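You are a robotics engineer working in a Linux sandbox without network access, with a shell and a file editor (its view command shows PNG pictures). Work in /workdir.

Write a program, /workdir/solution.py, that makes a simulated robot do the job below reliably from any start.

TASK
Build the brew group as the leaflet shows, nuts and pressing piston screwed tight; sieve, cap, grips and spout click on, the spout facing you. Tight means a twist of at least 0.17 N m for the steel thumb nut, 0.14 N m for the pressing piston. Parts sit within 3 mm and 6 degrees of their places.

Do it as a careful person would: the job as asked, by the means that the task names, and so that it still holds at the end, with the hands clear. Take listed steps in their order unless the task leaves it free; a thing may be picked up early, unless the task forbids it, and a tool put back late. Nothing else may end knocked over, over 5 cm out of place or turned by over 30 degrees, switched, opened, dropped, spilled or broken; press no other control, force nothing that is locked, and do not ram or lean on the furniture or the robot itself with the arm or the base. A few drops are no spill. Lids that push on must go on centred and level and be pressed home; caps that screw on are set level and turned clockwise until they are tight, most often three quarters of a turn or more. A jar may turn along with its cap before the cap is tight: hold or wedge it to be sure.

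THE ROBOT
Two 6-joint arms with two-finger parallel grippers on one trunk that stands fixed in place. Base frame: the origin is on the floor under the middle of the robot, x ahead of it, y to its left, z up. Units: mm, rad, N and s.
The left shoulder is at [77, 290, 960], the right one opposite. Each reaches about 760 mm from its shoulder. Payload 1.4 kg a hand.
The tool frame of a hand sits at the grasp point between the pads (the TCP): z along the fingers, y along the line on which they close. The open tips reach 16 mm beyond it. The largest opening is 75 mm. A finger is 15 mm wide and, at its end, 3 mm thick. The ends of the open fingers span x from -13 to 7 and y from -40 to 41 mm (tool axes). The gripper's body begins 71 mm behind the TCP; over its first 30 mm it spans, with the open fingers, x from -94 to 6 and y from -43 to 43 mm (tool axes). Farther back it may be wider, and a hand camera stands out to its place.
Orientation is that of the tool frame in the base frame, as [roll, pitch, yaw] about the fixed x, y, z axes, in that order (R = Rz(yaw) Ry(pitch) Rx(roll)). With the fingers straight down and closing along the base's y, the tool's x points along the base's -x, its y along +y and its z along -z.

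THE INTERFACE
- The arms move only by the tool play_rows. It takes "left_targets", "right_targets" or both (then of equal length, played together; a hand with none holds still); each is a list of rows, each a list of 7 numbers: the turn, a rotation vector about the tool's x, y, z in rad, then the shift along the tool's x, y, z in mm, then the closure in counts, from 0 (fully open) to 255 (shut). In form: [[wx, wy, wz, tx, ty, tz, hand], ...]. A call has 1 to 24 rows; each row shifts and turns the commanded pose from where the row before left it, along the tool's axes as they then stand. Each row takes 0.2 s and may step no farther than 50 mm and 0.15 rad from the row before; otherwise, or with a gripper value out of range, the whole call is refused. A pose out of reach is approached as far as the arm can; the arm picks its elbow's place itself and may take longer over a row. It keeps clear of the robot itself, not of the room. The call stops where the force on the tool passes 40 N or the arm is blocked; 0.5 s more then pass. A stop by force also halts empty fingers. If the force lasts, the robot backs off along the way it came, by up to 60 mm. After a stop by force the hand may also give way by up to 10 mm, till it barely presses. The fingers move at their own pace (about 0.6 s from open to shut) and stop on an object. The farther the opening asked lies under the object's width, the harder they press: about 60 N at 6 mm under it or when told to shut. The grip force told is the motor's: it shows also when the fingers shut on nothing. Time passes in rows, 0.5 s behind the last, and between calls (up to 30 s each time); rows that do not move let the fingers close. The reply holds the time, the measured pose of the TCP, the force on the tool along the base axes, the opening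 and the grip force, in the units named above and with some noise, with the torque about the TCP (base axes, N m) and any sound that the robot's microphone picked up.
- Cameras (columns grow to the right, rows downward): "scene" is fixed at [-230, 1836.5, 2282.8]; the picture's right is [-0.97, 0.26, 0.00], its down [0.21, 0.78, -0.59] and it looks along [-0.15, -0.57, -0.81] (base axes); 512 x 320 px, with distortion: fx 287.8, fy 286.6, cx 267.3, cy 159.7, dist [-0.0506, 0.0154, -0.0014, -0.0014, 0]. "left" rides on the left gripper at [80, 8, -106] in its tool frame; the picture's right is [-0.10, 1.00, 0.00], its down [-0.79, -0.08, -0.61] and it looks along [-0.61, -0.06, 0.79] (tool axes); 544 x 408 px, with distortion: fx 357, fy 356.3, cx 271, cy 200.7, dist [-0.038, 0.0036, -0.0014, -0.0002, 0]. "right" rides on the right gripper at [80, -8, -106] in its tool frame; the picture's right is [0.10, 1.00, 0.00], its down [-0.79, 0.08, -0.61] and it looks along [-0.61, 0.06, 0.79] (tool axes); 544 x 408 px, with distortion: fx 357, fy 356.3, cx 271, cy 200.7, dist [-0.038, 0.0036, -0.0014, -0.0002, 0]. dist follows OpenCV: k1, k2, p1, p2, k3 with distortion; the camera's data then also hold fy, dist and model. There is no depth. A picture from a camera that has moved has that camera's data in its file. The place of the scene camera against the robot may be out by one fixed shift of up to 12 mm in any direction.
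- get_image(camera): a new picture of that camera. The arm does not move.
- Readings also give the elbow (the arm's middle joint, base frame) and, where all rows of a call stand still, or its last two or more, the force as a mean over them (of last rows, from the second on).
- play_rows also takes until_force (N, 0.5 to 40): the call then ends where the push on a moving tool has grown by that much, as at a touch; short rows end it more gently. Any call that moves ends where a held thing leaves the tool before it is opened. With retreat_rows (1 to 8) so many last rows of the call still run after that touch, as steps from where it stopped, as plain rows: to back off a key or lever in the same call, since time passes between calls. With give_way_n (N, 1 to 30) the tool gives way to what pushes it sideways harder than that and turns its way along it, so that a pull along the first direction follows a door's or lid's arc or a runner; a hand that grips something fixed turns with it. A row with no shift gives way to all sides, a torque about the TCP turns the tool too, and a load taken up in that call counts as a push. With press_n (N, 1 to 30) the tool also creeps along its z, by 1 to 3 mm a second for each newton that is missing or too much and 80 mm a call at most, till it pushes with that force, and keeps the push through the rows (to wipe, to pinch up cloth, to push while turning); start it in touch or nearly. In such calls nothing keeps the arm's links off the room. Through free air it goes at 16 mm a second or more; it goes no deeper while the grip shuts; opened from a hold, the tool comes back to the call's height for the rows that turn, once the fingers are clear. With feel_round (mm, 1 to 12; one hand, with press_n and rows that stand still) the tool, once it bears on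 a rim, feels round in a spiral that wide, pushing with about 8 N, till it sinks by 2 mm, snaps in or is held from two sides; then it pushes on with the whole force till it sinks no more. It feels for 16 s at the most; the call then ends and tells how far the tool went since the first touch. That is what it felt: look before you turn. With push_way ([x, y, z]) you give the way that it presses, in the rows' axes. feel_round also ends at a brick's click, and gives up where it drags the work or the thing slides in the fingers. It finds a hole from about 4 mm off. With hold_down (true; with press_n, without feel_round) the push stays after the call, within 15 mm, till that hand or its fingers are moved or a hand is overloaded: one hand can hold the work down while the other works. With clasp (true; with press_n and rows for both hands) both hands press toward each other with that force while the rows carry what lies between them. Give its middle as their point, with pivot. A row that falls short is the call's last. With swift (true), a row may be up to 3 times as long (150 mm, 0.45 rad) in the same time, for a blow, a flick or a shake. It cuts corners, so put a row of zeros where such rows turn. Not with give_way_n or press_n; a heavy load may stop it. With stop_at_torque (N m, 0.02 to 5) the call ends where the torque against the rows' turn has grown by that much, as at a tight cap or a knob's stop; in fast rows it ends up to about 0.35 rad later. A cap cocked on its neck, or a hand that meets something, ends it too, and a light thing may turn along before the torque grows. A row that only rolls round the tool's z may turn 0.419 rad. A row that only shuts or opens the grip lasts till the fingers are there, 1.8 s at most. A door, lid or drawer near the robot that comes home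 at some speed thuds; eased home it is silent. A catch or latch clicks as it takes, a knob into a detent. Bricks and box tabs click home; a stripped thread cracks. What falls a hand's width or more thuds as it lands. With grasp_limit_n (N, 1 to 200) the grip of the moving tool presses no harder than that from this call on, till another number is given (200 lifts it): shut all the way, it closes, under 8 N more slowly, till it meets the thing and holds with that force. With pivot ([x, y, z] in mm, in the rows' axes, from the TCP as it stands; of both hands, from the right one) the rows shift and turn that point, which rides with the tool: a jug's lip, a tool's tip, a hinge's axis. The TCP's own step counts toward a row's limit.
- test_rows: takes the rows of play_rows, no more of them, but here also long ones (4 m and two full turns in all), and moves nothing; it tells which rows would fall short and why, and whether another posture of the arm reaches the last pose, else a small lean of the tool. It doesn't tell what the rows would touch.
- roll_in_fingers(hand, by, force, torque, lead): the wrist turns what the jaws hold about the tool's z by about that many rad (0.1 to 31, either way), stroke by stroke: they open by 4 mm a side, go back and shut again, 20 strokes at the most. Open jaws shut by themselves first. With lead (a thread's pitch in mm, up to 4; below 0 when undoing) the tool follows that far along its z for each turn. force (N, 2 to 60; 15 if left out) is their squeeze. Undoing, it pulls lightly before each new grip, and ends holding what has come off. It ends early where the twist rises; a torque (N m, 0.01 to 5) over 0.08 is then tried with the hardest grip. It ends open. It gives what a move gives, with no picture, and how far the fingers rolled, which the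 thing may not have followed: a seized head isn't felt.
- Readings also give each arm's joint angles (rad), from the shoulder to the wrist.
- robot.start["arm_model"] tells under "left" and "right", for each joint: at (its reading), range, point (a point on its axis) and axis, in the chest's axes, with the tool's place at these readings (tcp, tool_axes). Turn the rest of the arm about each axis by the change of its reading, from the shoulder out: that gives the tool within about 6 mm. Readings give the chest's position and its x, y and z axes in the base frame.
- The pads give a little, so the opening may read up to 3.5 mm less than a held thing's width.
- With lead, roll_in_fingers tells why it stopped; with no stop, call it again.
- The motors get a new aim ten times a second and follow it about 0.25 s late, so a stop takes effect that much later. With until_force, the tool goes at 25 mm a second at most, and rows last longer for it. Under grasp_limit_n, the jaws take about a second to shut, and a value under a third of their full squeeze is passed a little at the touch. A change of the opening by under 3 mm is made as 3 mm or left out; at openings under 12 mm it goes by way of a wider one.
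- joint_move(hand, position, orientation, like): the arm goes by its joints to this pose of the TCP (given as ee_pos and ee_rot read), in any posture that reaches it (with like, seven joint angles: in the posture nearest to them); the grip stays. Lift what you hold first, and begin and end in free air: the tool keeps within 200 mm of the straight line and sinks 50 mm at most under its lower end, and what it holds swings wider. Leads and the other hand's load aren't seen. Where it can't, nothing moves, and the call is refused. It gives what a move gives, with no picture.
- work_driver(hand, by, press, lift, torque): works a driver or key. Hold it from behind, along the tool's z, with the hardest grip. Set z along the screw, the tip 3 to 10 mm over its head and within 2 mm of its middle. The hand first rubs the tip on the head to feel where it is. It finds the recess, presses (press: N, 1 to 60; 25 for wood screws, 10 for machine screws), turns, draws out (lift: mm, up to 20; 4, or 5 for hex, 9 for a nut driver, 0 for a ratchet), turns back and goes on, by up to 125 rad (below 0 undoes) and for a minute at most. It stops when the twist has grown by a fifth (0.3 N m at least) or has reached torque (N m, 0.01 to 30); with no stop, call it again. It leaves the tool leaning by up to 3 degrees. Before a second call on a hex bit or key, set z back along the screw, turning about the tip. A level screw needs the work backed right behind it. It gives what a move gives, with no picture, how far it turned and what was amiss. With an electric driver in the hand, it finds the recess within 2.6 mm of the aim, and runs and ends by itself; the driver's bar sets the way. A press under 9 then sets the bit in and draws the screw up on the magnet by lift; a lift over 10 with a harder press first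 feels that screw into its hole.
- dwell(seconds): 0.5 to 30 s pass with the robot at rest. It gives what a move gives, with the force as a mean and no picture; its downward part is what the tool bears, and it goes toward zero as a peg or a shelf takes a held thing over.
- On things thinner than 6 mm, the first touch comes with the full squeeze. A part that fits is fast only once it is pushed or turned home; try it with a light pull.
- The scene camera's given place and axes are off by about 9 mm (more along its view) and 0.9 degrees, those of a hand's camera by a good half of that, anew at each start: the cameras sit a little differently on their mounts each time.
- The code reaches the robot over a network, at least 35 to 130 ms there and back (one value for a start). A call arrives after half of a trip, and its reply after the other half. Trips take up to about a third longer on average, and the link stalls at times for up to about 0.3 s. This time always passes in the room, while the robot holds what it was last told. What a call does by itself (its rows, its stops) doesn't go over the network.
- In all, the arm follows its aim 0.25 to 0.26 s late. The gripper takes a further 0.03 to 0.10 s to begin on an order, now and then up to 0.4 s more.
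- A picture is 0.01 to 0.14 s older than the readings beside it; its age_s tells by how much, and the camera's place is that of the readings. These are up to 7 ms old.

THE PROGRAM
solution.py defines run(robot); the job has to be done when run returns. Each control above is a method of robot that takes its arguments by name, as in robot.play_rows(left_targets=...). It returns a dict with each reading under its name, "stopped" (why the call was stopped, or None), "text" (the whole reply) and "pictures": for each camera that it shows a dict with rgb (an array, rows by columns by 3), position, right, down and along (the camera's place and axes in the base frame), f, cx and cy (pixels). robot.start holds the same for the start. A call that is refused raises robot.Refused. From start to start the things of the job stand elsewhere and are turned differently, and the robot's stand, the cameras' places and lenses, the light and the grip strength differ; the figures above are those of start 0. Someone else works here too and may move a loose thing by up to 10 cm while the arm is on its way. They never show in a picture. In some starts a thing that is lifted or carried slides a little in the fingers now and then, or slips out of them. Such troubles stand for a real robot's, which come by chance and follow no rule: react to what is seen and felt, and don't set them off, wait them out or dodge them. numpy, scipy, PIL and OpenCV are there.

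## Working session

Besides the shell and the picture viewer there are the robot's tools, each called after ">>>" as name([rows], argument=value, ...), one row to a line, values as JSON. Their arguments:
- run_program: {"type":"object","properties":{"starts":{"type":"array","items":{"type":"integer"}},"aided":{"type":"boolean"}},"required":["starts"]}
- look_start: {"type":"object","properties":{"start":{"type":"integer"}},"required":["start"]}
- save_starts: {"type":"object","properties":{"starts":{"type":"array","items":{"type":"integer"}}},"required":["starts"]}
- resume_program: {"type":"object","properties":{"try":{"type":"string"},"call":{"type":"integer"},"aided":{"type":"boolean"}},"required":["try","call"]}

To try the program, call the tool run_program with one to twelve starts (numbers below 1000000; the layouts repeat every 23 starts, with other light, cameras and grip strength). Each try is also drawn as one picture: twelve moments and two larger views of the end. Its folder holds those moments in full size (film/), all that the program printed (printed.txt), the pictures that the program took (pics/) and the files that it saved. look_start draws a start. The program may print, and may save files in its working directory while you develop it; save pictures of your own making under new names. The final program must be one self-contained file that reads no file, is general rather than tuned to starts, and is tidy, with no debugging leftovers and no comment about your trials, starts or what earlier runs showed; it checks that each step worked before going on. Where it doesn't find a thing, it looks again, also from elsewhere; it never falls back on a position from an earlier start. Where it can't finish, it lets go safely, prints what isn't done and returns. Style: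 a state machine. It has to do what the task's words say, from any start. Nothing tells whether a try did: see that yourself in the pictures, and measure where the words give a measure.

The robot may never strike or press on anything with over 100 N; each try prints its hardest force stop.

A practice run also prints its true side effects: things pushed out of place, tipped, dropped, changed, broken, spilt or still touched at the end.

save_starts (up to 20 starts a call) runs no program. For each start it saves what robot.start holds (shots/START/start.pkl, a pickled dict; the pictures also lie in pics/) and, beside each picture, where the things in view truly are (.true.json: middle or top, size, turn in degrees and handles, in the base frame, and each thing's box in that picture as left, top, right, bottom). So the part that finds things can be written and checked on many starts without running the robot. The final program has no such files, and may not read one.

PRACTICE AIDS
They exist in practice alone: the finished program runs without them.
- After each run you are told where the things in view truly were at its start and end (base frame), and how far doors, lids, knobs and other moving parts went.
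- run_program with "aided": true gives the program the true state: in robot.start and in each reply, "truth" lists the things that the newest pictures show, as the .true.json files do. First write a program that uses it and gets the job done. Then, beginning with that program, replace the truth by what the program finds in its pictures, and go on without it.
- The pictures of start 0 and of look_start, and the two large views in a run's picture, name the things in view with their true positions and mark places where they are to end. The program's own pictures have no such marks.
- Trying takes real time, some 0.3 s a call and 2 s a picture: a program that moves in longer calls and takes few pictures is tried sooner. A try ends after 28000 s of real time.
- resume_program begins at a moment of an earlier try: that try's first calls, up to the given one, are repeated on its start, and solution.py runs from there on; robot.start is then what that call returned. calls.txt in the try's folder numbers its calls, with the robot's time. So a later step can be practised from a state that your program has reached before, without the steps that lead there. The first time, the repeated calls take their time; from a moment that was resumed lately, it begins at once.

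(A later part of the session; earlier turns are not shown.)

```bash
cd /workdir && cat src/m_worker.py src/n_job.py src/z_dev.py
```

```text
# ---------------------------------------------------------------- skills: moving, looking, taking and fitting

SURVEY = {  # x, y, z, heading, pitch, lean
    "left": ((270, 540, 970, -40, 5, -5), (310, 480, 940, -20, 10, -15), (410, 550, 940, -50, 15, 5),
             (470, 370, 940, 90, 10, 0), (500, 410, 1000, -40, 15, 10), (440, 330, 940, -40, 15, -10),
             (310, 310, 940, -40, 15, -15), (500, 120, 940, -30, 15, -15), (400, 20, 940, -70, 15, 0)),
    "right": ((300, -440, 940, 50, 5, 10), (370, -420, 940, 30, 10, 15), (490, -370, 940, 90, -30, 0),
              (520, -280, 970, 30, 15, 0), (420, -240, 940, -40, 10, 0), (310, -260, 940, 30, 15, 15),
              (420, -280, 940, 50, 15, 10), (450, -120, 940, 90, 5, 0), (360, 50, 940, 40, 15, 15))}
FOUND = 0.42  # the likeness from which a match counts
IN_FINGERS = sigmas((1.0, 0.2, 1.0), (1.0, 3.0, 1.0))
PLAY = sigmas(0.15, 0.2)
PAD = shift(z=10)


class Trouble(Exception):
    """A step did not go as planned."""


class Worker:
    def __init__(self, robot):
        self.body = Body(robot)
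        self.arms = list(self.body.arms.values())
        self.bench, self.base, self.built = None, None, {}

    # -- moving

    def space(self, arm, but=None):
        other = self.body.other(arm)
        return Space(arm, self.bench, but, [other.balls(other.q)])

    def travel(self, arm, goal, width=None):
        """Takes an arm to a posture on a free way; the other arm makes room if it has to."""
        if width is not None and abs(width - arm.width) > 3 and self.space(arm).clearance(arm.q, width) > 8:
            self.body.grip(arm, width)
        way = self.space(arm).path(goal)
        if way is None and not self.parked(self.body.other(arm)) and not np.allclose(goal, parking(arm)):
            self.park(self.body.other(arm))
            way = self.space(arm).path(goal)
        if way is None:
            raise Trouble("no free way for the %s arm" % arm.hand)
        if not self.body.follow(arm, way, 25 if len(way) > 1 else 35) or abs(arm.q - goal).max() > 0.06:
            raise Trouble("the %s arm was held up" % arm.hand)
        if width is not None and abs(width - arm.width) > 3:
            self.body.grip(arm, width)

    def parked(self, arm):
        return abs(arm.q - parking(arm)).max() < 0.1

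    def park(self, arm):
        if not self.parked(arm):
            self.travel(arm, parking(arm))

    # -- looking

    def survey(self):
        """Pictures of the whole bench from well above it."""
        shots = []
        for arm in self.arms:
            for k, (*place, heading, pitch, lean) in enumerate(SURVEY[arm.hand]):
                goal = arm.joints_for(hand_pose(place, heading * DEG, pitch * DEG, lean * DEG)).clip(*JOINT_RANGE)
                if not self.bench:
                    self.body.follow(arm, [goal], closure=closure_for((75, 45)[k] if k < 2 else 14))
                elif self.space(arm).clearance(goal) > 12:
                    self.travel(arm, goal, 14)
                shots.append(self.body.look(arm))
            self.park(arm) if self.bench else self.body.follow(arm, [parking(arm)])
        return shots

    def take_stock(self):
        """Calibrates the cameras and arms on the boards and the base. Gives the survey's pictures."""
        for arm in self.arms:
            self.body.rest(arm)
            self.body.follow(arm, [parking(arm)])
        shots = self.survey()

        def adjust(sightings):
            calibrate(self.arms, [sighting for sighting in sightings if sighting.count > 20])
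            for shot in shots:
                shot.locate()

        for arm in self.arms:
            own = [shot for shot in shots if shot.arm is arm]
            fit_mount(arm, own[:2] + own[4::2])
            arm.tint = table_tint([shot.picture for shot in own])
        adjust([])
        boards = rough_boards(shots)
        for reach in (50, 25, 10):
            adjust([Sighting(shot, board, [], (reach, reach), BoardPicture(shot)) for shot in shots for board in boards])
        landmarks = boards
        for reaches in ((5, 4, 3, 2), (4, 3, 2, 1.5), (3, 2, 1.5, 1.5)):
            sightings = [Sighting(shot, thing, landmarks[2:], reaches) for shot in shots for thing in landmarks]
            adjust([sighting for sighting in sightings if sighting.support > 0.35])
            self.bench = Bench(boards, *colour_plan(shots, "table"))
            self.base = self.base or Thing("base", self.find_base(shots))
            landmarks = boards + [self.base]
        self.bench.things = [self.base]
        return shots

    def find_base(self, shots, near=np.zeros(3), within=2000):
        score, T = Search(self.bench, shots, self.loose).find("base", near, within)
        if score < 0.3:
            raise Trouble("the base was not found")
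        return max(T, T @ turn(Z, np.pi), key=lambda option: label_contrast(option, shots))

    @property
    def loose(self):
        return [thing for thing in self.bench.things if thing is not self.base and thing not in self.built]

    def find_parts(self, shots, steps):
        """Finds the parts for some steps anew."""
        self.bench.things = [self.base, *self.built]
        search = Search(self.bench, shots, self.bench.things)
        for kind in sorted((step.kind for step in steps), key=list(PAINT).index):
            score, T = search.find(kind)
            if score > 0.28:
                self.bench.things.append(Thing(kind, T))
                search.add(self.bench.things[-1])
            trace_thing(kind, score, T)

    def view_of(self, thing, distance, arms, shots=(), elevation=55):
        """A picture of a thing from another side than the given ones."""
        points, cameras = apply(thing.T, probes(thing.kind)), [shot.camera for shot in shots]
        screens = [other.shown() for other in self.bench.things if other is not thing and np.linalg.norm(other.middle - thing.middle) < 220]
        options = []
        for arm in arms:
            other = self.body.other(arm)
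            hand = [Shown(solid, [Link(other.tool @ T)]) for solid, T in other.shapes()] if len(arms) == 1 else []
            space = self.space(arm) if hand else Space(arm, self.bench)
            cost, goal = space.viewpoint(points, distance, cameras, elevation, screens + hand)
            options.append((cost + 0.25 * self.parked(arm) + np.linalg.norm(SHOULDERS[arm.hand] - thing.middle) / 2000, arm, goal))
        _, arm, goal = min(options, key=first)
        if goal is None:
            raise Trouble("no view of the " + thing.kind)
        self.travel(arm, goal, WIDEST)
        return self.body.look(arm)

    def inspect(self, thing):
        """Takes a close look at a loose part from two sides, or more if it is not where it was."""
        shots, others = [], [other for other in self.bench.things if other is not thing]
        for extra in (0, 0, 120, 0, 120):
            shots = shots[-3:] + [self.view_of(thing, 160 + 1.2 * thing.solid.radius + extra, self.arms, shots[-2:])]
            if len(shots) > 1:
                score, T = Search(self.bench, shots, others).find(thing.kind, thing.middle, 60 if len(shots) == 2 else 160)
                trace_thing(thing.kind, score, T, shots)
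                if score > 0.3:
                    moved = np.linalg.norm(apply(T, thing.solid.middle) - thing.middle)
                    thing.T = T
                    if score > FOUND and moved < 30:
                        return True
        return False

    def move_build(self, T):
        for thing in [*self.built, self.base]:
            thing.T = T @ inv(self.base.T) @ thing.T

    def measure(self, shots, holder=None, free=None, reaches=(7, 5, 4, 3, 2, 1.5)):
        """Fits the build, the hands and a held part to pictures that were all taken as things now stand.

        Gives the likeness of each thing, and for each arm the change from its own reckoning to the fit.
        """
        stand = Link(self.base.T, sigmas((0.5, 0.5, 0.02), (0.01, 0.01, 0.3)))
        tools = {arm: Link(arm.tool, sigmas(0.4, 0.08)) for arm in self.arms}
        items = {self.base: Shown(self.base.solid, [stand])}
        for thing in self.built:
            spread = sigmas(2, 4) if thing is free else PLAY
            items[thing] = Shown(thing.solid, [stand, Link(inv(stand.T) @ thing.T, spread)])
        if holder:
            items[holder.held] = Shown(holder.held.solid, [tools[holder], Link(PAD, IN_FINGERS), Link(inv(PAD) @ holder.in_hand)])
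        views = []
        for shot in shots:
            other = self.body.other(shot.arm)
            hand = [Shown(solid, [tools[other], Link(T)], 0) for solid, T in other.shapes()]
            views.append(shot.view([*items.values(), *hand], tools[shot.arm]))
        fit(views, reaches, 300)
        scores = {}
        for thing, item in items.items():
            thing.T = chained(item.links)
            shares, counts = np.transpose([view.support(item) for view in views])
            scores[thing] = shares @ counts / (counts.sum() + 3)
        if holder:
            holder.in_hand = chained(items[holder.held].links[1:])
        trace_views(views, items[holder.held if holder else free or self.base])
        return scores, {arm: tools[arm].T @ inv(arm.tool) for arm in self.arms}

    # -- the base

    def look_at_base(self):
        shots = []
        for _ in range(3):
            shots.append(self.view_of(self.base, 270, self.arms, shots))
            score, T = refit_base(self.base.T, shots, self.loose, (0, -9, 9, -20, 20))
            if score < FOUND and len(shots) > 1:
                score, T = refit_base(self.find_base(shots, self.base.middle, 200), shots, self.loose)
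            trace_thing("base", score, T)
            if score > FOUND:
                return self.move_build(T)
        raise Trouble("the base was not found")

    def drag_base(self, goal):
        """Takes the base by a rod, bears half its weight and slides it some way toward its goal."""
        taken = (self.bench.ground(PLAN) > TABLE) | (self.bench.room == 0)
        for thing in self.loose:
            taken[cells_of(thing.cloud)] = True
        room, options = depth_in(~taken) - depth_in(taken), []
        for side in (1, -1):
            way = pulls(self.base.T, goal, side, room)
            for part in (way, way[:1]):
                if found := rod_grasp(self.arms, self.bench, self.base, side, part):
                    options.append((base_error(part[-1][1], goal, room) + found[0], part, *found[1:]))
                    break
        if not options:
            raise Trouble("no hold on the base")
        _, way, arm, tool = min(options, key=first)
        self.park(self.body.other(arm))
        self.travel(arm, arm.joints_for(tool @ shift(z=-LIFT)), 36)
        self.body.line(arm, tool)
        self.body.grip(arm, 0)
        for pull, after in way if 4 < arm.width < 10 else ():
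            start, force = arm.tool, 11 * unit(pull) + 10 * Z
            shares = np.r_[0, 0, 0, np.linspace(0, 1, 12), np.ones(5)]
            efforts = np.r_[0.25, 0.5, 0.75, np.ones(13), 0.75, 0.5, 0.25, 0]
            path = [arm.joints_for(pose(share * pull) @ start) for share in shares]
            self.body.play(arm, [q + arm.pushing(q, effort * force) - DROOP for q, effort in zip(path, efforts)])
            self.move_build(pose((arm.tool[:3, 3] - start[:3, 3] - pull) * [1, 1, 0]) @ after)
            trace('  drag', arm.hand, pull, arm.tool[:3, 3] - start[:3, 3], self.base.T[:2, 3], yaw_of(self.base.T) / DEG)
        self.body.play(arm, [arm.q - DROOP])
        self.body.grip(arm, 36)
        self.body.line(arm, arm.tool @ shift(z=-LIFT))

    # -- taking and putting down

    def take(self, thing, move):
        """Picks a part up. Tells whether it was there."""
        arm, body = move.arm, self.body
        self.park(body.other(arm))
        self.travel(arm, arm.joints_for(shift(z=LIFT) @ move.pick), move.opening)
        others, shot = [other for other in self.bench.things if other is not thing], body.look(arm)
        score, T = fit_thing(thing.kind, thing.T, [shot], others, sigmas((5, 5, 0.1), (0.1, 0.1, 2)))
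        miss = apply(T, thing.solid.middle) - thing.middle
        trace('  take', thing.kind, arm.hand, score, miss)
        if score < 0.3 or np.linalg.norm(miss) > 5:
            return False
        tool = pose(miss) @ move.pick
        body.line(arm, shift(z=16) @ tool)
        body.correct(arm, shift(z=14) @ tool)
        body.line(arm, shift(z=1) @ tool, 5)
        error = body.settle(arm, tool, PAD[:3, 3], within=1.2, tries=4)
        body.grip(arm, 0, SQUEEZE.get(thing.kind, 200))
        slip = offset(arm.tool, tool)
        trace('  shut', arm.width, move.grasp.width, error, slip * [1, 1, 1, 57, 57, 57])
        arm.held, arm.in_hand = thing, nudge(np.eye(4), slip * [1, 0, 1, 0, 1, 0]) @ inv(move.grasp.T)
        if not -4.5 < arm.width - move.grasp.width < 1.5:
            self.let_go(arm, move.opening)
            return False
        body.line(arm, shift(z=LIFT) @ arm.tool)
        thing.T = arm.tool @ arm.in_hand
        return True

    def let_go(self, arm, width, up=LIFT):
        self.body.play(arm, [arm.q - DROOP])
        self.body.grip(arm, width)
        if arm.held:
            arm.held.T, arm.held = arm.tool @ arm.in_hand, None
        self.body.line(arm, shift(z=up) @ arm.tool, 10)

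    def put_down(self, move):
        arm, thing = move.arm, move.arm.held
        tool = move.goal @ move.grasp.T
        cloud = apply(tool @ arm.in_hand, thing.solid.extremes)
        tool = shift(z=(self.bench.ground(cloud) - cloud[:, 2]).max()) @ tool
        self.travel(arm, arm.joints_for(shift(z=LIFT) @ tool))
        self.body.line(arm, shift(z=3) @ tool, 10)
        self.body.settle(arm, tool, PAD[:3, 3], within=3, short=(-1.5, 0.3), tries=3)
        self.let_go(arm, min(move.grasp.width + 16, WIDEST))

    # -- fitting

    def seat_of(self, step):
        """Where a step's part belongs, given how the part that takes it stands."""
        for thing, earlier in self.built.items():
            if thing.kind == HOSTS.get(step.kind):
                return thing.T @ inv(earlier.seat) @ step.seat
        return self.base.T @ step.seat

    def present(self, arm, step, spin):
        """Brings the held part over its seat, and the other hand's camera to see both."""
        thing, other = arm.held, self.body.other(arm)
        tool = self.seat_of(step) @ shift(z=step.depth + 8) @ spin @ inv(arm.in_hand)
        self.travel(arm, arm.joints_for(shift(z=12) @ tool))
        self.body.line(arm, tool, 6)
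        thing.T = arm.tool @ arm.in_hand
        own = self.body.look(arm)
        return [own, self.view_of(thing, 190 + thing.solid.radius / 2, [other], [own], 25)]

    def enter(self, arm, entry):
        """Sets the held part against the mouth of its seat and works it in. Tells how deep it went."""
        axis, point, tool = entry[:3, 2], arm.in_hand[:3, 3], entry @ inv(arm.in_hand)
        self.body.correct(arm, pose(2.2 * axis) @ tool)
        error = self.body.settle(arm, tool, point, axis, 0.45, (1.0, 3.2))
        joints, J = arm.fine_joints(point, axis)
        at, start = apply(arm.tool, point), arm.q - DROOP
        lever = -J[:, 0] @ axis
        advance = np.eye(6)[joints[0]] * (((at - entry[:3, 3]) @ axis + 5) / lever + np.sign(lever) * FRICTION)
        before = offset(entry, arm.tool @ arm.in_hand)
        self.body.play(arm, [start + share * advance for share in (0.4, 0.55, 0.7, 0.85, 1)])
        after = offset(entry, arm.tool @ arm.in_hand)
        trace('  enter', error, before * [1, 1, 1, 57, 57, 57], after * [1, 1, 1, 57, 57, 57])
        return -after[2]


# ---------------------------------------------------------------- the job, as a state machine

SQUEEZE = {"piston ring": 10}


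class Job:
    """Each state is a method that gives the name of the next one."""

    def __init__(self, robot):
        self.worker, self.steps = Worker(robot), list(STEPS)
        self.state, self.thing, self.move, self.stand = "survey", None, None, None

    def run(self):
        while self.state:
            trace_state(self)
            self.state = getattr(self, self.state)()

    def survey(self):
        worker = self.worker
        worker.find_parts(worker.take_stock(), self.steps)
        row = cells_of([372, 0])[0]
        room = np.minimum(depth_in(worker.bench.ground(PLAN) == TABLE), worker.bench.room + 35)
        middle = np.mean([board.T[1, 3] for board in worker.bench.boards])
        self.stand = standing(372, middle - np.clip(middle, -15, 15), TABLE, -np.pi / 2)
        return "clear_way"

    def handling(self, thing, bold=False):
        step = next(step for step in self.steps if step.kind == thing.kind)
        return Handling(self.worker.arms, self.worker.bench, thing, step, self.stand @ step.seat, bold)

    def lane(self, points):
        """How far points are from the way of the base to its stand."""
        line = np.linspace(self.worker.base.T[:2, 3], self.stand[:2, 3], 12)
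        return np.linalg.norm(points[..., None, :2] - line, axis=-1).min(-1)

    def clear_way(self):
        worker = self.worker
        for thing in worker.loose:
            cloud = thing.cloud
            if (self.lane(cloud) < np.where(worker.bench.ground(cloud) > TABLE, 0, 145)).any():
                worker.inspect(thing)
                allowed = self.lane(PLAN) > 190 + thing.solid.radius
                move = self.handling(thing).to_bench(allowed) or self.handling(thing, True).to_bench(allowed)
                if worker.take(thing, move):
                    worker.put_down(move)
                return "clear_way"
        return "place_base"

    def place_base(self):
        worker = self.worker
        worker.look_at_base()
        if (abs(offset(self.stand, worker.base.T)) < [14, 10, 9, 1, 1, 2.5 * DEG]).all():
            self.stand = worker.base.T
            return "choose"
        worker.drag_base(self.stand)
        return "place_base"

    def choose(self):
        if not self.steps:
            return None
        self.thing = min((thing for thing in self.worker.loose if thing.kind == self.steps[0].kind),
                         key=lambda thing: np.linalg.norm(thing.middle - self.stand[:3, 3]))
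        return "fetch"

    def fetch(self):
        worker, thing = self.worker, self.thing
        worker.inspect(thing)
        handling = self.handling(thing)
        direct = self.move = handling.to_seat()
        if direct is None or direct.cost > 3:
            detour = handling.to_bench() or self.handling(thing, True).to_bench()
            if direct is None or detour and detour.cost + 1 < direct.cost:
                self.move = detour
        trace_move(self.move, self.move is direct)
        if not worker.take(thing, self.move):
            return "fetch"
        if self.move is direct:
            return "fit"
        worker.put_down(self.move)
        return "fetch"

    def fit(self):
        worker, step, arm = self.worker, self.steps[0], self.move.arm
        spin = inv(self.stand @ step.seat) @ self.move.goal
        scores, changes = worker.measure(worker.present(arm, step, spin), arm)
        trace('  scores', np.array(list(scores.values())), offset(inv(arm.in_hand), self.move.grasp.T) * [1, 1, 1, 57, 57, 57])
        worker.enter(arm, inv(changes[arm]) @ worker.seat_of(step) @ shift(z=step.depth) @ spin)
        worker.measure([worker.body.look(a) for a in worker.arms], arm)
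        trace('  seen', offset(worker.seat_of(step) @ shift(z=step.depth) @ spin, arm.held.T))
        return None


# development hooks (stripped by the build)
import pickle, sys, time, os, json, traceback
VERBOSE = 1
np.set_printoptions(legacy='1.25')
class DEV: calls = 0; truth = []; pics = 0; stop = None; time = 0
def trace(*a, level=1):
    if level <= VERBOSE: print('%4d' % DEV.calls, *[np.round(x, 2).tolist() if isinstance(x, (np.ndarray, float, np.floating)) else x for x in a], flush=True)
def trace_call(arm, r):
    extra = [l for l in r['text'].split('\n') if l and not l.startswith(('left_', 'right_', 'time', 'chest', 'left joints', 'right joints'))]
    if extra or r['stopped']: trace('   !', arm.hand, r['time'], r['stopped'], str(extra)[:330])
def true_of(kind, middle):
    c = [t for t in DEV.truth if KIND.get(t['name'], t['name']) == kind]
    if not c: return 'no truth'
    t = min(c, key=lambda t: np.linalg.norm(middle - t['centre'])); return f"off {(middle - t['centre']).round(1).tolist()} true yaw {t['yaw']} tilt {t['tilt']}"
def trace_thing(kind, score, T, shots=()):
    if T is None: return trace('  found', kind, 'NONE')
    th = Thing(kind, T); trace('  found', kind, score, th.middle.round(), 'yaw', round(yaw_of(T) / DEG), 'lean', round(lean_of(kind, T) / DEG), true_of(kind, th.middle))
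    if shots: it = th.shown(); trace_views([s.view([it]) for s in shots], it)
def trace_views(views, item):
    try: sheet([overlay(v, crop=item, pad=45, size=420, text=str(DEV.calls)) for v in views], len(views), 'v%04d.jpg' % DEV.calls)
    except Exception as e: trace('no overlay', e)
def trace_move(m, direct):
    trace('  plan', 'NONE' if m is None else f"{'seat' if direct else 'bench'} {m.cost:.1f} {m.arm.hand} pick{angle_between(m.pick[:3,2],-Z)/DEG:.0f} put{angle_between((m.goal@m.grasp.T)[:3,2],-Z)/DEG:.0f} w{m.grasp.width:.0f}+{m.opening-m.grasp.width:.0f} {m.goal[:3,3].round()}")
class Halt(BaseException): pass
def trace_state(job):
    b = job.worker.body; robot, reading = b.robot, b.reading; b.robot = None; b.reading = {k: v for k, v in reading.items() if k != 'pictures'}; b.sounds = ''
    blob = pickle.dumps(job); b.robot = robot
    import zlib; open('ck%04d.pkl' % DEV.calls, 'wb').write(zlib.compress(blob, 1))
    trace('==', job.state, job.steps[0].kind if job.steps else '', f'cpu {time.process_time():.0f} wall {time.time() - DEV.t0:.0f} pics {DEV.pics} t {DEV.time:.0f}')
    if DEV.stop and DEV.stop(job): raise Halt()
class Counted:
    def __init__(self, robot): self._r = robot
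    def __getattr__(self, name):
        f = getattr(self._r, name)
        if not callable(f) or name == 'Refused': return f
        def call(**kw):
            r = f(**kw); DEV.calls += 1; DEV.time = r.get('time', DEV.time)
            if name == 'get_image':
                DEV.pics += 1; new = r.get('truth') or []
                for t in new:
                    old = [o for o in DEV.truth if o['name'] == t['name'] and not any(o is n for n in new)]
                    twin = t['name'] in ('long spring', 'side frame', 'steel thumb nut', 'release grip')
                    DEV.truth = [o for o in DEV.truth if not (any(o is x for x in old) and (not twin or np.linalg.norm(np.subtract(o['centre'], t['centre'])) < 25))] + [t]
            return r
        return call
def dev_run(robot, stop=None, hook=None):
    sys.stdout = open('out.txt', 'w', buffering=1); DEV.t0 = time.time(); DEV.stop = stop
    import types, zlib; m = sys.modules.setdefault(Job.__module__, types.ModuleType('x'))
    for k, v in list(globals().items()):
        if isinstance(v, type) and not hasattr(m, k): setattr(m, k, v)
    Thing.__getstate__ = lambda s: {k: v for k, v in s.__dict__.items() if k != 'solid'}
    Thing.__setstate__ = lambda s, d: s.__dict__.update(d, solid=SOLIDS[d['kind']])
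    if robot.start.get('time', 1) > 0:
        run, call = open('/workdir/resume.txt').read().split(); DEV.calls = int(call)
        job = pickle.loads(zlib.decompress(open('/workdir/runs/%s/ck%04d.pkl' % (run, DEV.calls), 'rb').read())); job.worker.body.robot = Counted(robot)
        job.steps = STEPS[len(STEPS) - len(job.steps):]
    else: job = Job(Counted(robot))
    try: (hook or Job.run)(job)
    except Halt: pass
    except Exception: traceback.print_exc(file=sys.stdout)
```

```bash
cd /workdir && cat src/a_base.py src/c3_steps.py src/e_kinematics.py src/f_arm.py
```

```text
"""Builds the brew group with two soft arms and their hand cameras.

Every thing has a geometric model that is fitted to the edges in the pictures. The same fits calibrate
the arms, find the loose parts, tell how a part sits in the fingers and check it once it is placed.
Lengths are in mm, angles in rad, poses are 4 x 4 matrices in the robot's base frame.
"""
import collections
import functools
import heapq
import itertools
import operator

import cv2
import numpy as np
from scipy.optimize import least_squares
from scipy.spatial import ConvexHull, cKDTree
from scipy.spatial.transform import Rotation

DEG = np.pi / 180
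X, Y, Z = np.eye(3)
first = operator.itemgetter(0)


# ---------------------------------------------------------------- poses

def unit(v):
    v = np.asarray(v, float)
    return v / (np.linalg.norm(v, axis=-1, keepdims=True) + 1e-12)


def wrap(angle, period=2 * np.pi):
    return (angle + period / 2) % period - period / 2


def rot(vector):
    return cv2.Rodrigues(np.asarray(vector, float))[0]


def rotvec(R):
    return Rotation.from_matrix(R[..., :3, :3]).as_rotvec()


def pose(p=(0, 0, 0), R=None):
    T = np.eye(4)
    T[:3, 3] = p
    if R is not None:
        T[:3, :3] = R
    return T


def shift(x=0.0, y=0.0, z=0.0):
    return pose((x, y, z))


def turn(axis, angle):
    return pose(R=rot(np.asarray(axis) * angle))


def inv(T):
    return pose(-T[:3, :3].T @ T[:3, 3], T[:3, :3].T)


def apply(T, points):
    return np.asarray(points) @ T[:3, :3].T + T[:3, 3]


def nudge(T, twist):
    """T moved by a shift and a turn along its own axes."""
    return T @ pose(twist[:3], rot(twist[3:]))


def offset(A, B):
    """The twist that nudges A to B, for single poses or stacks of them."""
    D = np.linalg.inv(A) @ B
    return np.concatenate([D[..., :3, 3], rotvec(D)], -1)


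def standing(x, y, z, yaw=0.0):
    return pose((x, y, z), rot(Z * yaw))


def yaw_of(T):
    return np.arctan2(T[1, 0], T[0, 0])


def angle_between(a, b):
    return np.arccos(np.clip(unit(a) @ unit(b), -1, 1))


def swing(a, b):
    """The smallest rotation that takes direction a to direction b."""
    axis = np.cross(a, b)
    if np.linalg.norm(axis) < 1e-9:
        axis = np.cross(a, X if abs(unit(a)[0]) < 0.9 else Y)
    return rot(unit(axis) * angle_between(a, b))


# ---------------------------------------------------------------- the leaflet's steps

class Step:
    """A part, its seat on the base, how deep it goes in, and how it is made fast.

    The fuss tells how much a tilted hand hinders the fitting.
    """

    def __init__(self, kind, seat, depth, fuss=1.0, press=0, torque=0.0):
        self.kind, self.seat, self.depth, self.fuss, self.press, self.torque = kind, seat, depth, fuss, press, torque


STEPS = [
    Step("ejector piston", shift(z=13.1), 26.2),
    Step("locking pin", pose(PIN_HOLE + 30.2 * Y) @ turn(X, np.pi / 2), 30.2, fuss=-0.5),
    Step("piston ring", shift(z=47), 11.1),
    Step("sieve", shift(z=53.6), 4.5, press=20),
    Step("cylinder", shift(z=39.9), 99.6),
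    *[Step("spring", shift(s * ROD_X, 0, 59.5), 80) for s in (1, -1)],
    *[Step("side frame", shift(s * FRAME_X, 0, 13.1), 22.9) for s in (1, -1)],
    Step("head plate", shift(z=116), 20.5),
    *[Step("thumb nut", shift(s * ROD_X, 0, 124), 15.5, fuss=3, torque=0.17) for s in (-1, 1)],
    Step("pressing piston", shift(z=100), 26, fuss=3, torque=0.14),
    Step("plunger", shift(z=140), 19.6, fuss=0.5),
    Step("cap", shift(z=160), 10, press=20),
    Step("spout", shift(z=174.9), 8.9, fuss=2, press=20),
    *[Step("grip", shift(s * TAB_X, 0, 124), 6.5, fuss=3, press=20) for s in (-1, 1)],
]
HOSTS = {"piston ring": "ejector piston", "sieve": "ejector piston", "pressing piston": "head plate",
         "plunger": "pressing piston", "cap": "plunger", "spout": "cap", "grip": "head plate"}
LIFT = 45.0  # how far the hand comes straight down on a part, and lifts it
LET_GO = 3.5  # how far each finger opens to let go at a seat


# ---------------------------------------------------------------- the arm's kinematics
# Joints: yaw, shoulder, elbow, wrist pitch, wrist lean and roll, counted alike for both arms.

SHOULDERS = {hand: np.array([60.0, 300.0 * SIDE[hand], 960.0]) for hand in HANDS}
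AXES = (2, 1, 1, 1, 0, 2)
LIMBS = np.array([[0, 0, 0], [20, 0, 0], [0, 0, 264], [-60, 0, 245], [0, 0, -74], [0, 0, 0]], float)
WRIST_TO_TOOL = pose([-44, 0, -166.3], np.diag([-1.0, 1, -1]))
PITCH_ZERO = np.array([0, 0, 0, np.pi, 0, 0])
JOINT_RANGE = np.array([[-2.4, -1.2, 0.42, -1.535, -1.535, -2.059], [2.4, 2.05, 3.0, 1.535, 1.535, 2.059]])


def about(axis, angles):
    """Rotation matrices about a coordinate axis."""
    i, j = (axis + 1) % 3, (axis + 2) % 3
    R = np.zeros(np.shape(angles) + (3, 3))
    R[..., axis, axis] = 1
    R[..., i, i] = R[..., j, j] = np.cos(angles)
    R[..., j, i] = np.sin(angles)
    R[..., i, j] = -R[..., j, i]
    return R


def joint_frames(hand, q):
    """The tool's pose, and each joint's place and axis, for one set of joint angles or a stack of them."""
    q = np.asarray(q) - PITCH_ZERO
    R, p, places, axes = np.broadcast_to(np.eye(3), q.shape[:-1] + (3, 3)), SHOULDERS[hand], [], []
    for k, axis in enumerate(AXES):
        p = p + R @ LIMBS[k]
        R = R @ about(axis, q[..., k])
        places.append(p)
        axes.append(R[..., axis])
    T = np.zeros(q.shape[:-1] + (4, 4))
    T[..., :3, :3], T[..., :3, 3], T[..., 3, 3] = R, p, 1
    return T @ WRIST_TO_TOOL, np.stack(places, -2), np.stack(axes, -2)


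def forward(hand, q):
    return joint_frames(hand, q)[0]


def jacobian(hand, q):
    """How the joints shift and turn the tool, along the base axes."""
    T, places, axes = joint_frames(hand, q)
    return np.c_[np.cross(axes, T[:3, 3] - places), axes].T


def inverse(hand, T):
    """The joint angles for a tool pose or a stack of them. Out of reach, the elbow comes out straight."""
    W = T @ inv(WRIST_TO_TOOL)
    w = W[..., :3, 3] - SHOULDERS[hand]
    yaw = np.arctan2(w[..., 1], w[..., 0])
    R = about(2, -yaw) @ W[..., :3, :3]
    pitch, lean = np.arctan2(R[..., 0, 2], R[..., 2, 2]), -np.arcsin(R[..., 1, 2].clip(-1, 1))
    roll = np.arctan2(R[..., 1, 0], R[..., 1, 1])
    out = np.hypot(w[..., 0], w[..., 1]) - LIMBS[4, 2] * np.sin(pitch) - LIMBS[1, 0]
    up = w[..., 2] - LIMBS[4, 2] * np.cos(pitch)
    upper, fore = np.linalg.norm(LIMBS[2:4], axis=1)
    bend = np.arccos(((out ** 2 + up ** 2 - upper ** 2 - fore ** 2) / (2 * upper * fore)).clip(-1, 1))
    shoulder = np.arctan2(out, up) - np.arctan2(fore * np.sin(bend), upper + fore * np.cos(bend))
    elbow = bend - np.arctan2(LIMBS[3, 0], LIMBS[3, 2])
    return np.stack([yaw, shoulder, elbow, np.pi + pitch - shoulder - elbow, lean, roll], -1)


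def leeway(q):
    """How far the nearest joint is from the end of its range."""
    return np.minimum(q - JOINT_RANGE[0], JOINT_RANGE[1] - q).min(-1)


def read_joints(hand, reading):
    """The joint angles that best agree with both the joints and the tool pose of a reading."""
    raw, s = reading[hand + "_joint angles"], SIDE[hand]
    q = np.array([-s * raw[0], raw[1], raw[3], raw[4], s * (raw[5] - np.pi / 2), s * raw[6]])
    miss = reading[hand + "_ee_pos"] - forward(hand, q)[:3, 3]
    J = jacobian(hand, q)[:3]
    return q + J.T @ np.linalg.solve(J @ J.T + 200.0 ** 2 * np.eye(3), miss)


# ---------------------------------------------------------------- one arm: where it truly is, and how to command it

STIFFNESS = np.array([80, 80, 80, 10, 10, 10]) * 1000.0  # N mm for each rad
FRICTION = np.array([4.5, 17, 11, 8, 8.5, 11]) / 1000  # how far a moving joint trails its command
DROOP = np.array([0, 2, 2, 0, 0, 0]) / 1000
BACKLASH = np.array([2.7, 1.0, 0.3, 0.2, 1.3, 1.2]) / 1000
FLEX = np.array([0, 0.7, 4.0, 5.0, 3.0, 0]) / 1e6  # bend that the motors do not see, rad for each N mm
# An arm's errors: six joint offsets, the shift of its foot and the tilt of its foot.
ERROR_MEAN = np.array([0, 0.018, 0, 0, 0, 0, 0, 0, 0, 0, -0.018])
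ERROR_SPREAD = np.array([0.01, 0.012, 0.015, 0.06, 0.03, 0.05, 4, 4, 5, 0.005, 0.01])
MID_REACH = np.array([0, 0.8, 1.3, 1.04, 0, 0])


def weight_bend(hand, q):
    """How much more than in mid-reach the arm's own weight bends its joints."""
    T, places, axes = joint_frames(hand, q)
    loads = ((places[1:3].mean(0), 14, 1), (places[2:4].mean(0), 10, 2), (places[3], 4.5, 3), (places[4], 4, 4),
             (apply(T, [-40, 0, -100]), 7, 5))
    torques = sum(weight * (np.cross(point - places, -Z) * axes).sum(1) * (np.arange(6) <= last)
                  for point, weight, last in loads)
    return FLEX * (torques - [0, 9500, 5500, 400, 0, 0])


def foot(hand, errors):
    """Where an arm's foot stands, given that the arm was set up to read true in mid-reach."""
    tilt = pose(R=rot([*errors[9:11], 0]))
    read, true = forward(hand, [MID_REACH, MID_REACH + errors[:6]])[:, :3, 3]
    return pose(read - apply(tilt, true) + errors[6:9]) @ tilt


class Arm:
    def __init__(self, hand, reading):
        self.hand, self.mount, self.tint = hand, nominal_mount(hand), np.zeros(2)
        self.q = read_joints(hand, reading)
        self.aim, self.slack = self.q.copy(), np.zeros(6)
        self.width, self.closure = reading[hand + "_gripper_width"], 0
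        self.held, self.in_hand = None, None
        self.calibrate(ERROR_MEAN)

    def calibrate(self, errors):
        self.errors, self.foot = errors, foot(self.hand, errors)

    def note(self, reading, aims):
        """Takes in a reading after the joints were sent along the aims."""
        q, moved = self.q, self.q + self.slack
        for aim in aims:
            q = q.clip(aim + DROOP - FRICTION, aim + DROOP + FRICTION)
            moved = moved.clip(q - BACKLASH, q + BACKLASH)
        self.q, self.width = read_joints(self.hand, reading), reading[self.hand + "_gripper_width"]
        self.slack = (moved - q) if len(aims) else self.slack
        self.aim = aims[-1] if len(aims) else self.aim

    @property
    def bent(self):
        """The joint angles with their play and bend."""
        return self.q + self.slack + weight_bend(self.hand, self.q)

    @property
    def tool(self):
        return self.true_pose(self.bent)

    def true_pose(self, bent):
        return self.foot @ forward(self.hand, bent + self.errors[:6])

    def pose_at(self, q):
        return self.true_pose(q + weight_bend(self.hand, q))

    def rough_joints(self, T):
        return inverse(self.hand, inv(self.foot) @ T) - self.errors[:6]

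    def joints_for(self, T):
        q = self.rough_joints(T)
        return q - weight_bend(self.hand, q)

    def lead(self, path):
        """Aims that lie far enough ahead of a path for the joints to follow it against their friction and play."""
        aims, q, ahead = [], self.q + self.slack, (self.aim + DROOP - self.q - self.slack).clip(-FRICTION, FRICTION) / 2
        for target in path:
            moves = abs(target - q) > 0.0003
            ahead = np.where(moves, np.sign(target - q) * (FRICTION + BACKLASH), ahead)
            q = np.where(moves, target, q)
            aims.append(target + ahead - DROOP)
        return aims

    def fine_joints(self, point, axis):
        """The joint that best moves a point of the tool along an axis, two that trim it sideways, and their levers."""
        J = jacobian(self.hand, self.q + self.errors[:6])
        J = J[:3] + np.cross(J[3:].T, self.tool[:3, :3] @ point).T
        options = [[1, 3, 4], [1, 2, 4], [3, 1, 4], [2, 1, 4]]
        worth = [abs(unit(J[:, o[0]]) @ axis * np.linalg.det(unit(J[:, o].T))) * (0.6 if 2 in o else 1) for o in options]
        joints = options[np.argmax(worth)]
        return joints, J[:, joints]

    def pushing(self, q, force, point=None):
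        """What to add to an aim so that the tool pushes with a force at a point."""
        J = jacobian(self.hand, q)
        torque = np.zeros(3) if point is None else np.cross(point - self.pose_at(q)[:3, 3], force)
        return J.T @ np.r_[force, torque] / STIFFNESS

    def rows(self, aims, closures):
        poses = forward(self.hand, np.array([self.aim, *aims]))
        steps = [offset(a, b) for a, b in zip(poses, poses[1:])]
        return [[*map(float, step[3:]), *map(float, step[:3]), int(closure)] for step, closure in zip(steps, closures)]

    def shapes(self, width=None):
        """The gripper's solids with their poses in the tool frame."""
        half = (self.width if width is None else width) / 2
        return [(FINGERS[self.hand, s], shift(y=s * half)) for s in (1, -1)] + [(PALM, np.eye(4)), (CAMERA_ARM, np.eye(4))]

    def balls(self, q):
        """Centres and radii of balls that cover the upper arm, the forearm, the wrist and the hand."""
        T, places, _ = joint_frames(self.hand, q + self.errors[:6])
        centres = np.r_[np.linspace(places[1], places[2], 5), np.linspace(places[2], places[3], 7)[1:], places[4:5],
                        apply(T, HAND_BALLS[:, :3])]
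        return apply(self.foot, centres), np.r_[np.full(5, 60.0), np.full(5, 45.0), 55, 62, HAND_BALLS[:, 3]]


def closure_for(width):
    return int(round(255 * (1 - np.clip(width, 0, WIDEST) / WIDEST)))


def stepped(hand, waypoints, length=40.0, angle=0.13):
    """The straight joint path through the waypoints, cut into steps no longer than given; the first is left out."""
    path = []
    for a, b in zip(waypoints, waypoints[1:]):
        poses = forward(hand, np.linspace(a, b, 9))
        far = np.linalg.norm(np.diff(poses[:, :3, 3], axis=0), axis=1).max() / length
        wide = np.linalg.norm(rotvec(poses[:-1, :3, :3].transpose(0, 2, 1) @ poses[1:, :3, :3]), axis=1).max() / angle
        path += list(np.linspace(a, b, int(8 * max(far, wide)) + 2)[1:])
    return path


class Body:
    """The robot's two arms, and the calls that move them."""

    def __init__(self, robot):
        self.robot, self.reading = robot, robot.start
        self.arms = {hand: Arm(hand, robot.start) for hand in HANDS}
        self.sounds = ""

    def other(self, arm):
        return self.arms[OTHER[arm.hand]]

    def rest(self, arm):
        """Makes the arm's command its present pose."""
        T = forward(arm.hand, arm.q.clip(*JOINT_RANGE))
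        self.reading = self.robot.joint_move(hand=arm.hand, position=T[:3, 3].tolist(),
                                             orientation=Rotation.from_matrix(T[:3, :3]).as_euler("xyz").tolist())
        arm.note(self.reading, [arm.q.clip(*JOINT_RANGE)])

    def play(self, arm, aims, closure=None, **options):
        """Sends aims to an arm, one a row. Tells whether all of them were carried out."""
        arm.closure = arm.closure if closure is None else closure
        aims = stepped(arm.hand, [arm.aim, *np.clip(aims, *JOINT_RANGE)], 49, 0.147)
        for begin in range(0, len(aims), 24):
            batch = aims[begin:begin + 24]
            rows = arm.rows(batch, [arm.closure] * len(batch))
            self.reading = self.robot.play_rows(**{arm.hand + "_targets": rows}, **options)
            self.sounds += self.reading["text"]
            arm.note(self.reading, batch)
            self.other(arm).note(self.reading, [])
            trace_call(arm, self.reading)
            if self.reading["stopped"] or "out of reach" in self.reading["text"]:
                self.rest(arm)
                return False
        return True

    def follow(self, arm, waypoints, length=40.0, closure=None):
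        """Moves along straight joint paths and eases into the last waypoint."""
        path = stepped(arm.hand, [arm.q + arm.slack, *waypoints], length, 0.125)
        before = path[-2] if len(path) > 1 else arm.q + arm.slack
        return self.play(arm, arm.lead(path[:-1] + [0.2 * before + 0.8 * path[-1], path[-1], path[-1]]), closure)

    def line(self, arm, target, length=15.0, closure=None):
        """Moves the tool in a straight line."""
        start = arm.tool
        twist = offset(start, target)
        count = int(np.linalg.norm(twist[:3]) / (0.95 * length)) + 1
        return self.follow(arm, [arm.joints_for(nudge(start, twist * k / count)) for k in range(1, count + 1)], length, closure)

    def correct(self, arm, target):
        """Takes out most of a small error with all joints."""
        goal = arm.joints_for(target)
        miss, ahead = goal - arm.q - arm.slack, arm.aim + DROOP - arm.q
        onward = miss * ahead > 0.5 * abs(miss) * FRICTION
        aim = np.where(onward, arm.aim + miss, goal + np.sign(miss) * (0.9 * FRICTION + BACKLASH) - DROOP)
        self.play(arm, [np.where(abs(miss) > 0.0015, aim, arm.q - DROOP)])

    def settle(self, arm, target, point, axis=Z, within=0.5, short=(-1.0, 1.0), tries=8):
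        """Brings a point of the tool over its target, short of it along an axis by so much. Gives the error left.

        The joints land a little off at random, so the wrist is trimmed again and again while friction holds the rest.
        """
        for attempt in range(tries + 1):
            miss = apply(target, point) - apply(arm.tool, point)
            joints, J = arm.fine_joints(point, axis)
            steps = np.linalg.solve(J, miss)
            ahead, error = -miss @ axis, np.linalg.norm(miss - J[:, 0] * (miss @ axis) / (J[:, 0] @ axis))
            level = short[0] - 0.15 * attempt < ahead < short[1] + 0.15 * attempt
            if attempt == tries or level and error < within * (1 + 0.1 * attempt):
                return error
            if level and error < 4:
                aims = np.tile(arm.q - DROOP, (4, 1))
                aims[:, joints[1:]] += steps[1:] + np.outer([2, 2, -1, -1], FRICTION[joints[1:]])
                aims[:, joints[1:]] += (arm.slack - BACKLASH)[joints[1:]]
                self.play(arm, aims)
            else:
                self.correct(arm, pose(np.mean(short) * axis) @ target)

    def look(self, arm):
        return Shot(Picture(self.robot.get_image(camera=arm.hand)["pictures"][arm.hand]), arm)

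    def grip(self, arm, width, force=200):
        """Opens the fingers to a width, or with a width of zero shuts them with a force."""
        return self.play(arm, [arm.aim], closure_for(width), grasp_limit_n=force)
```

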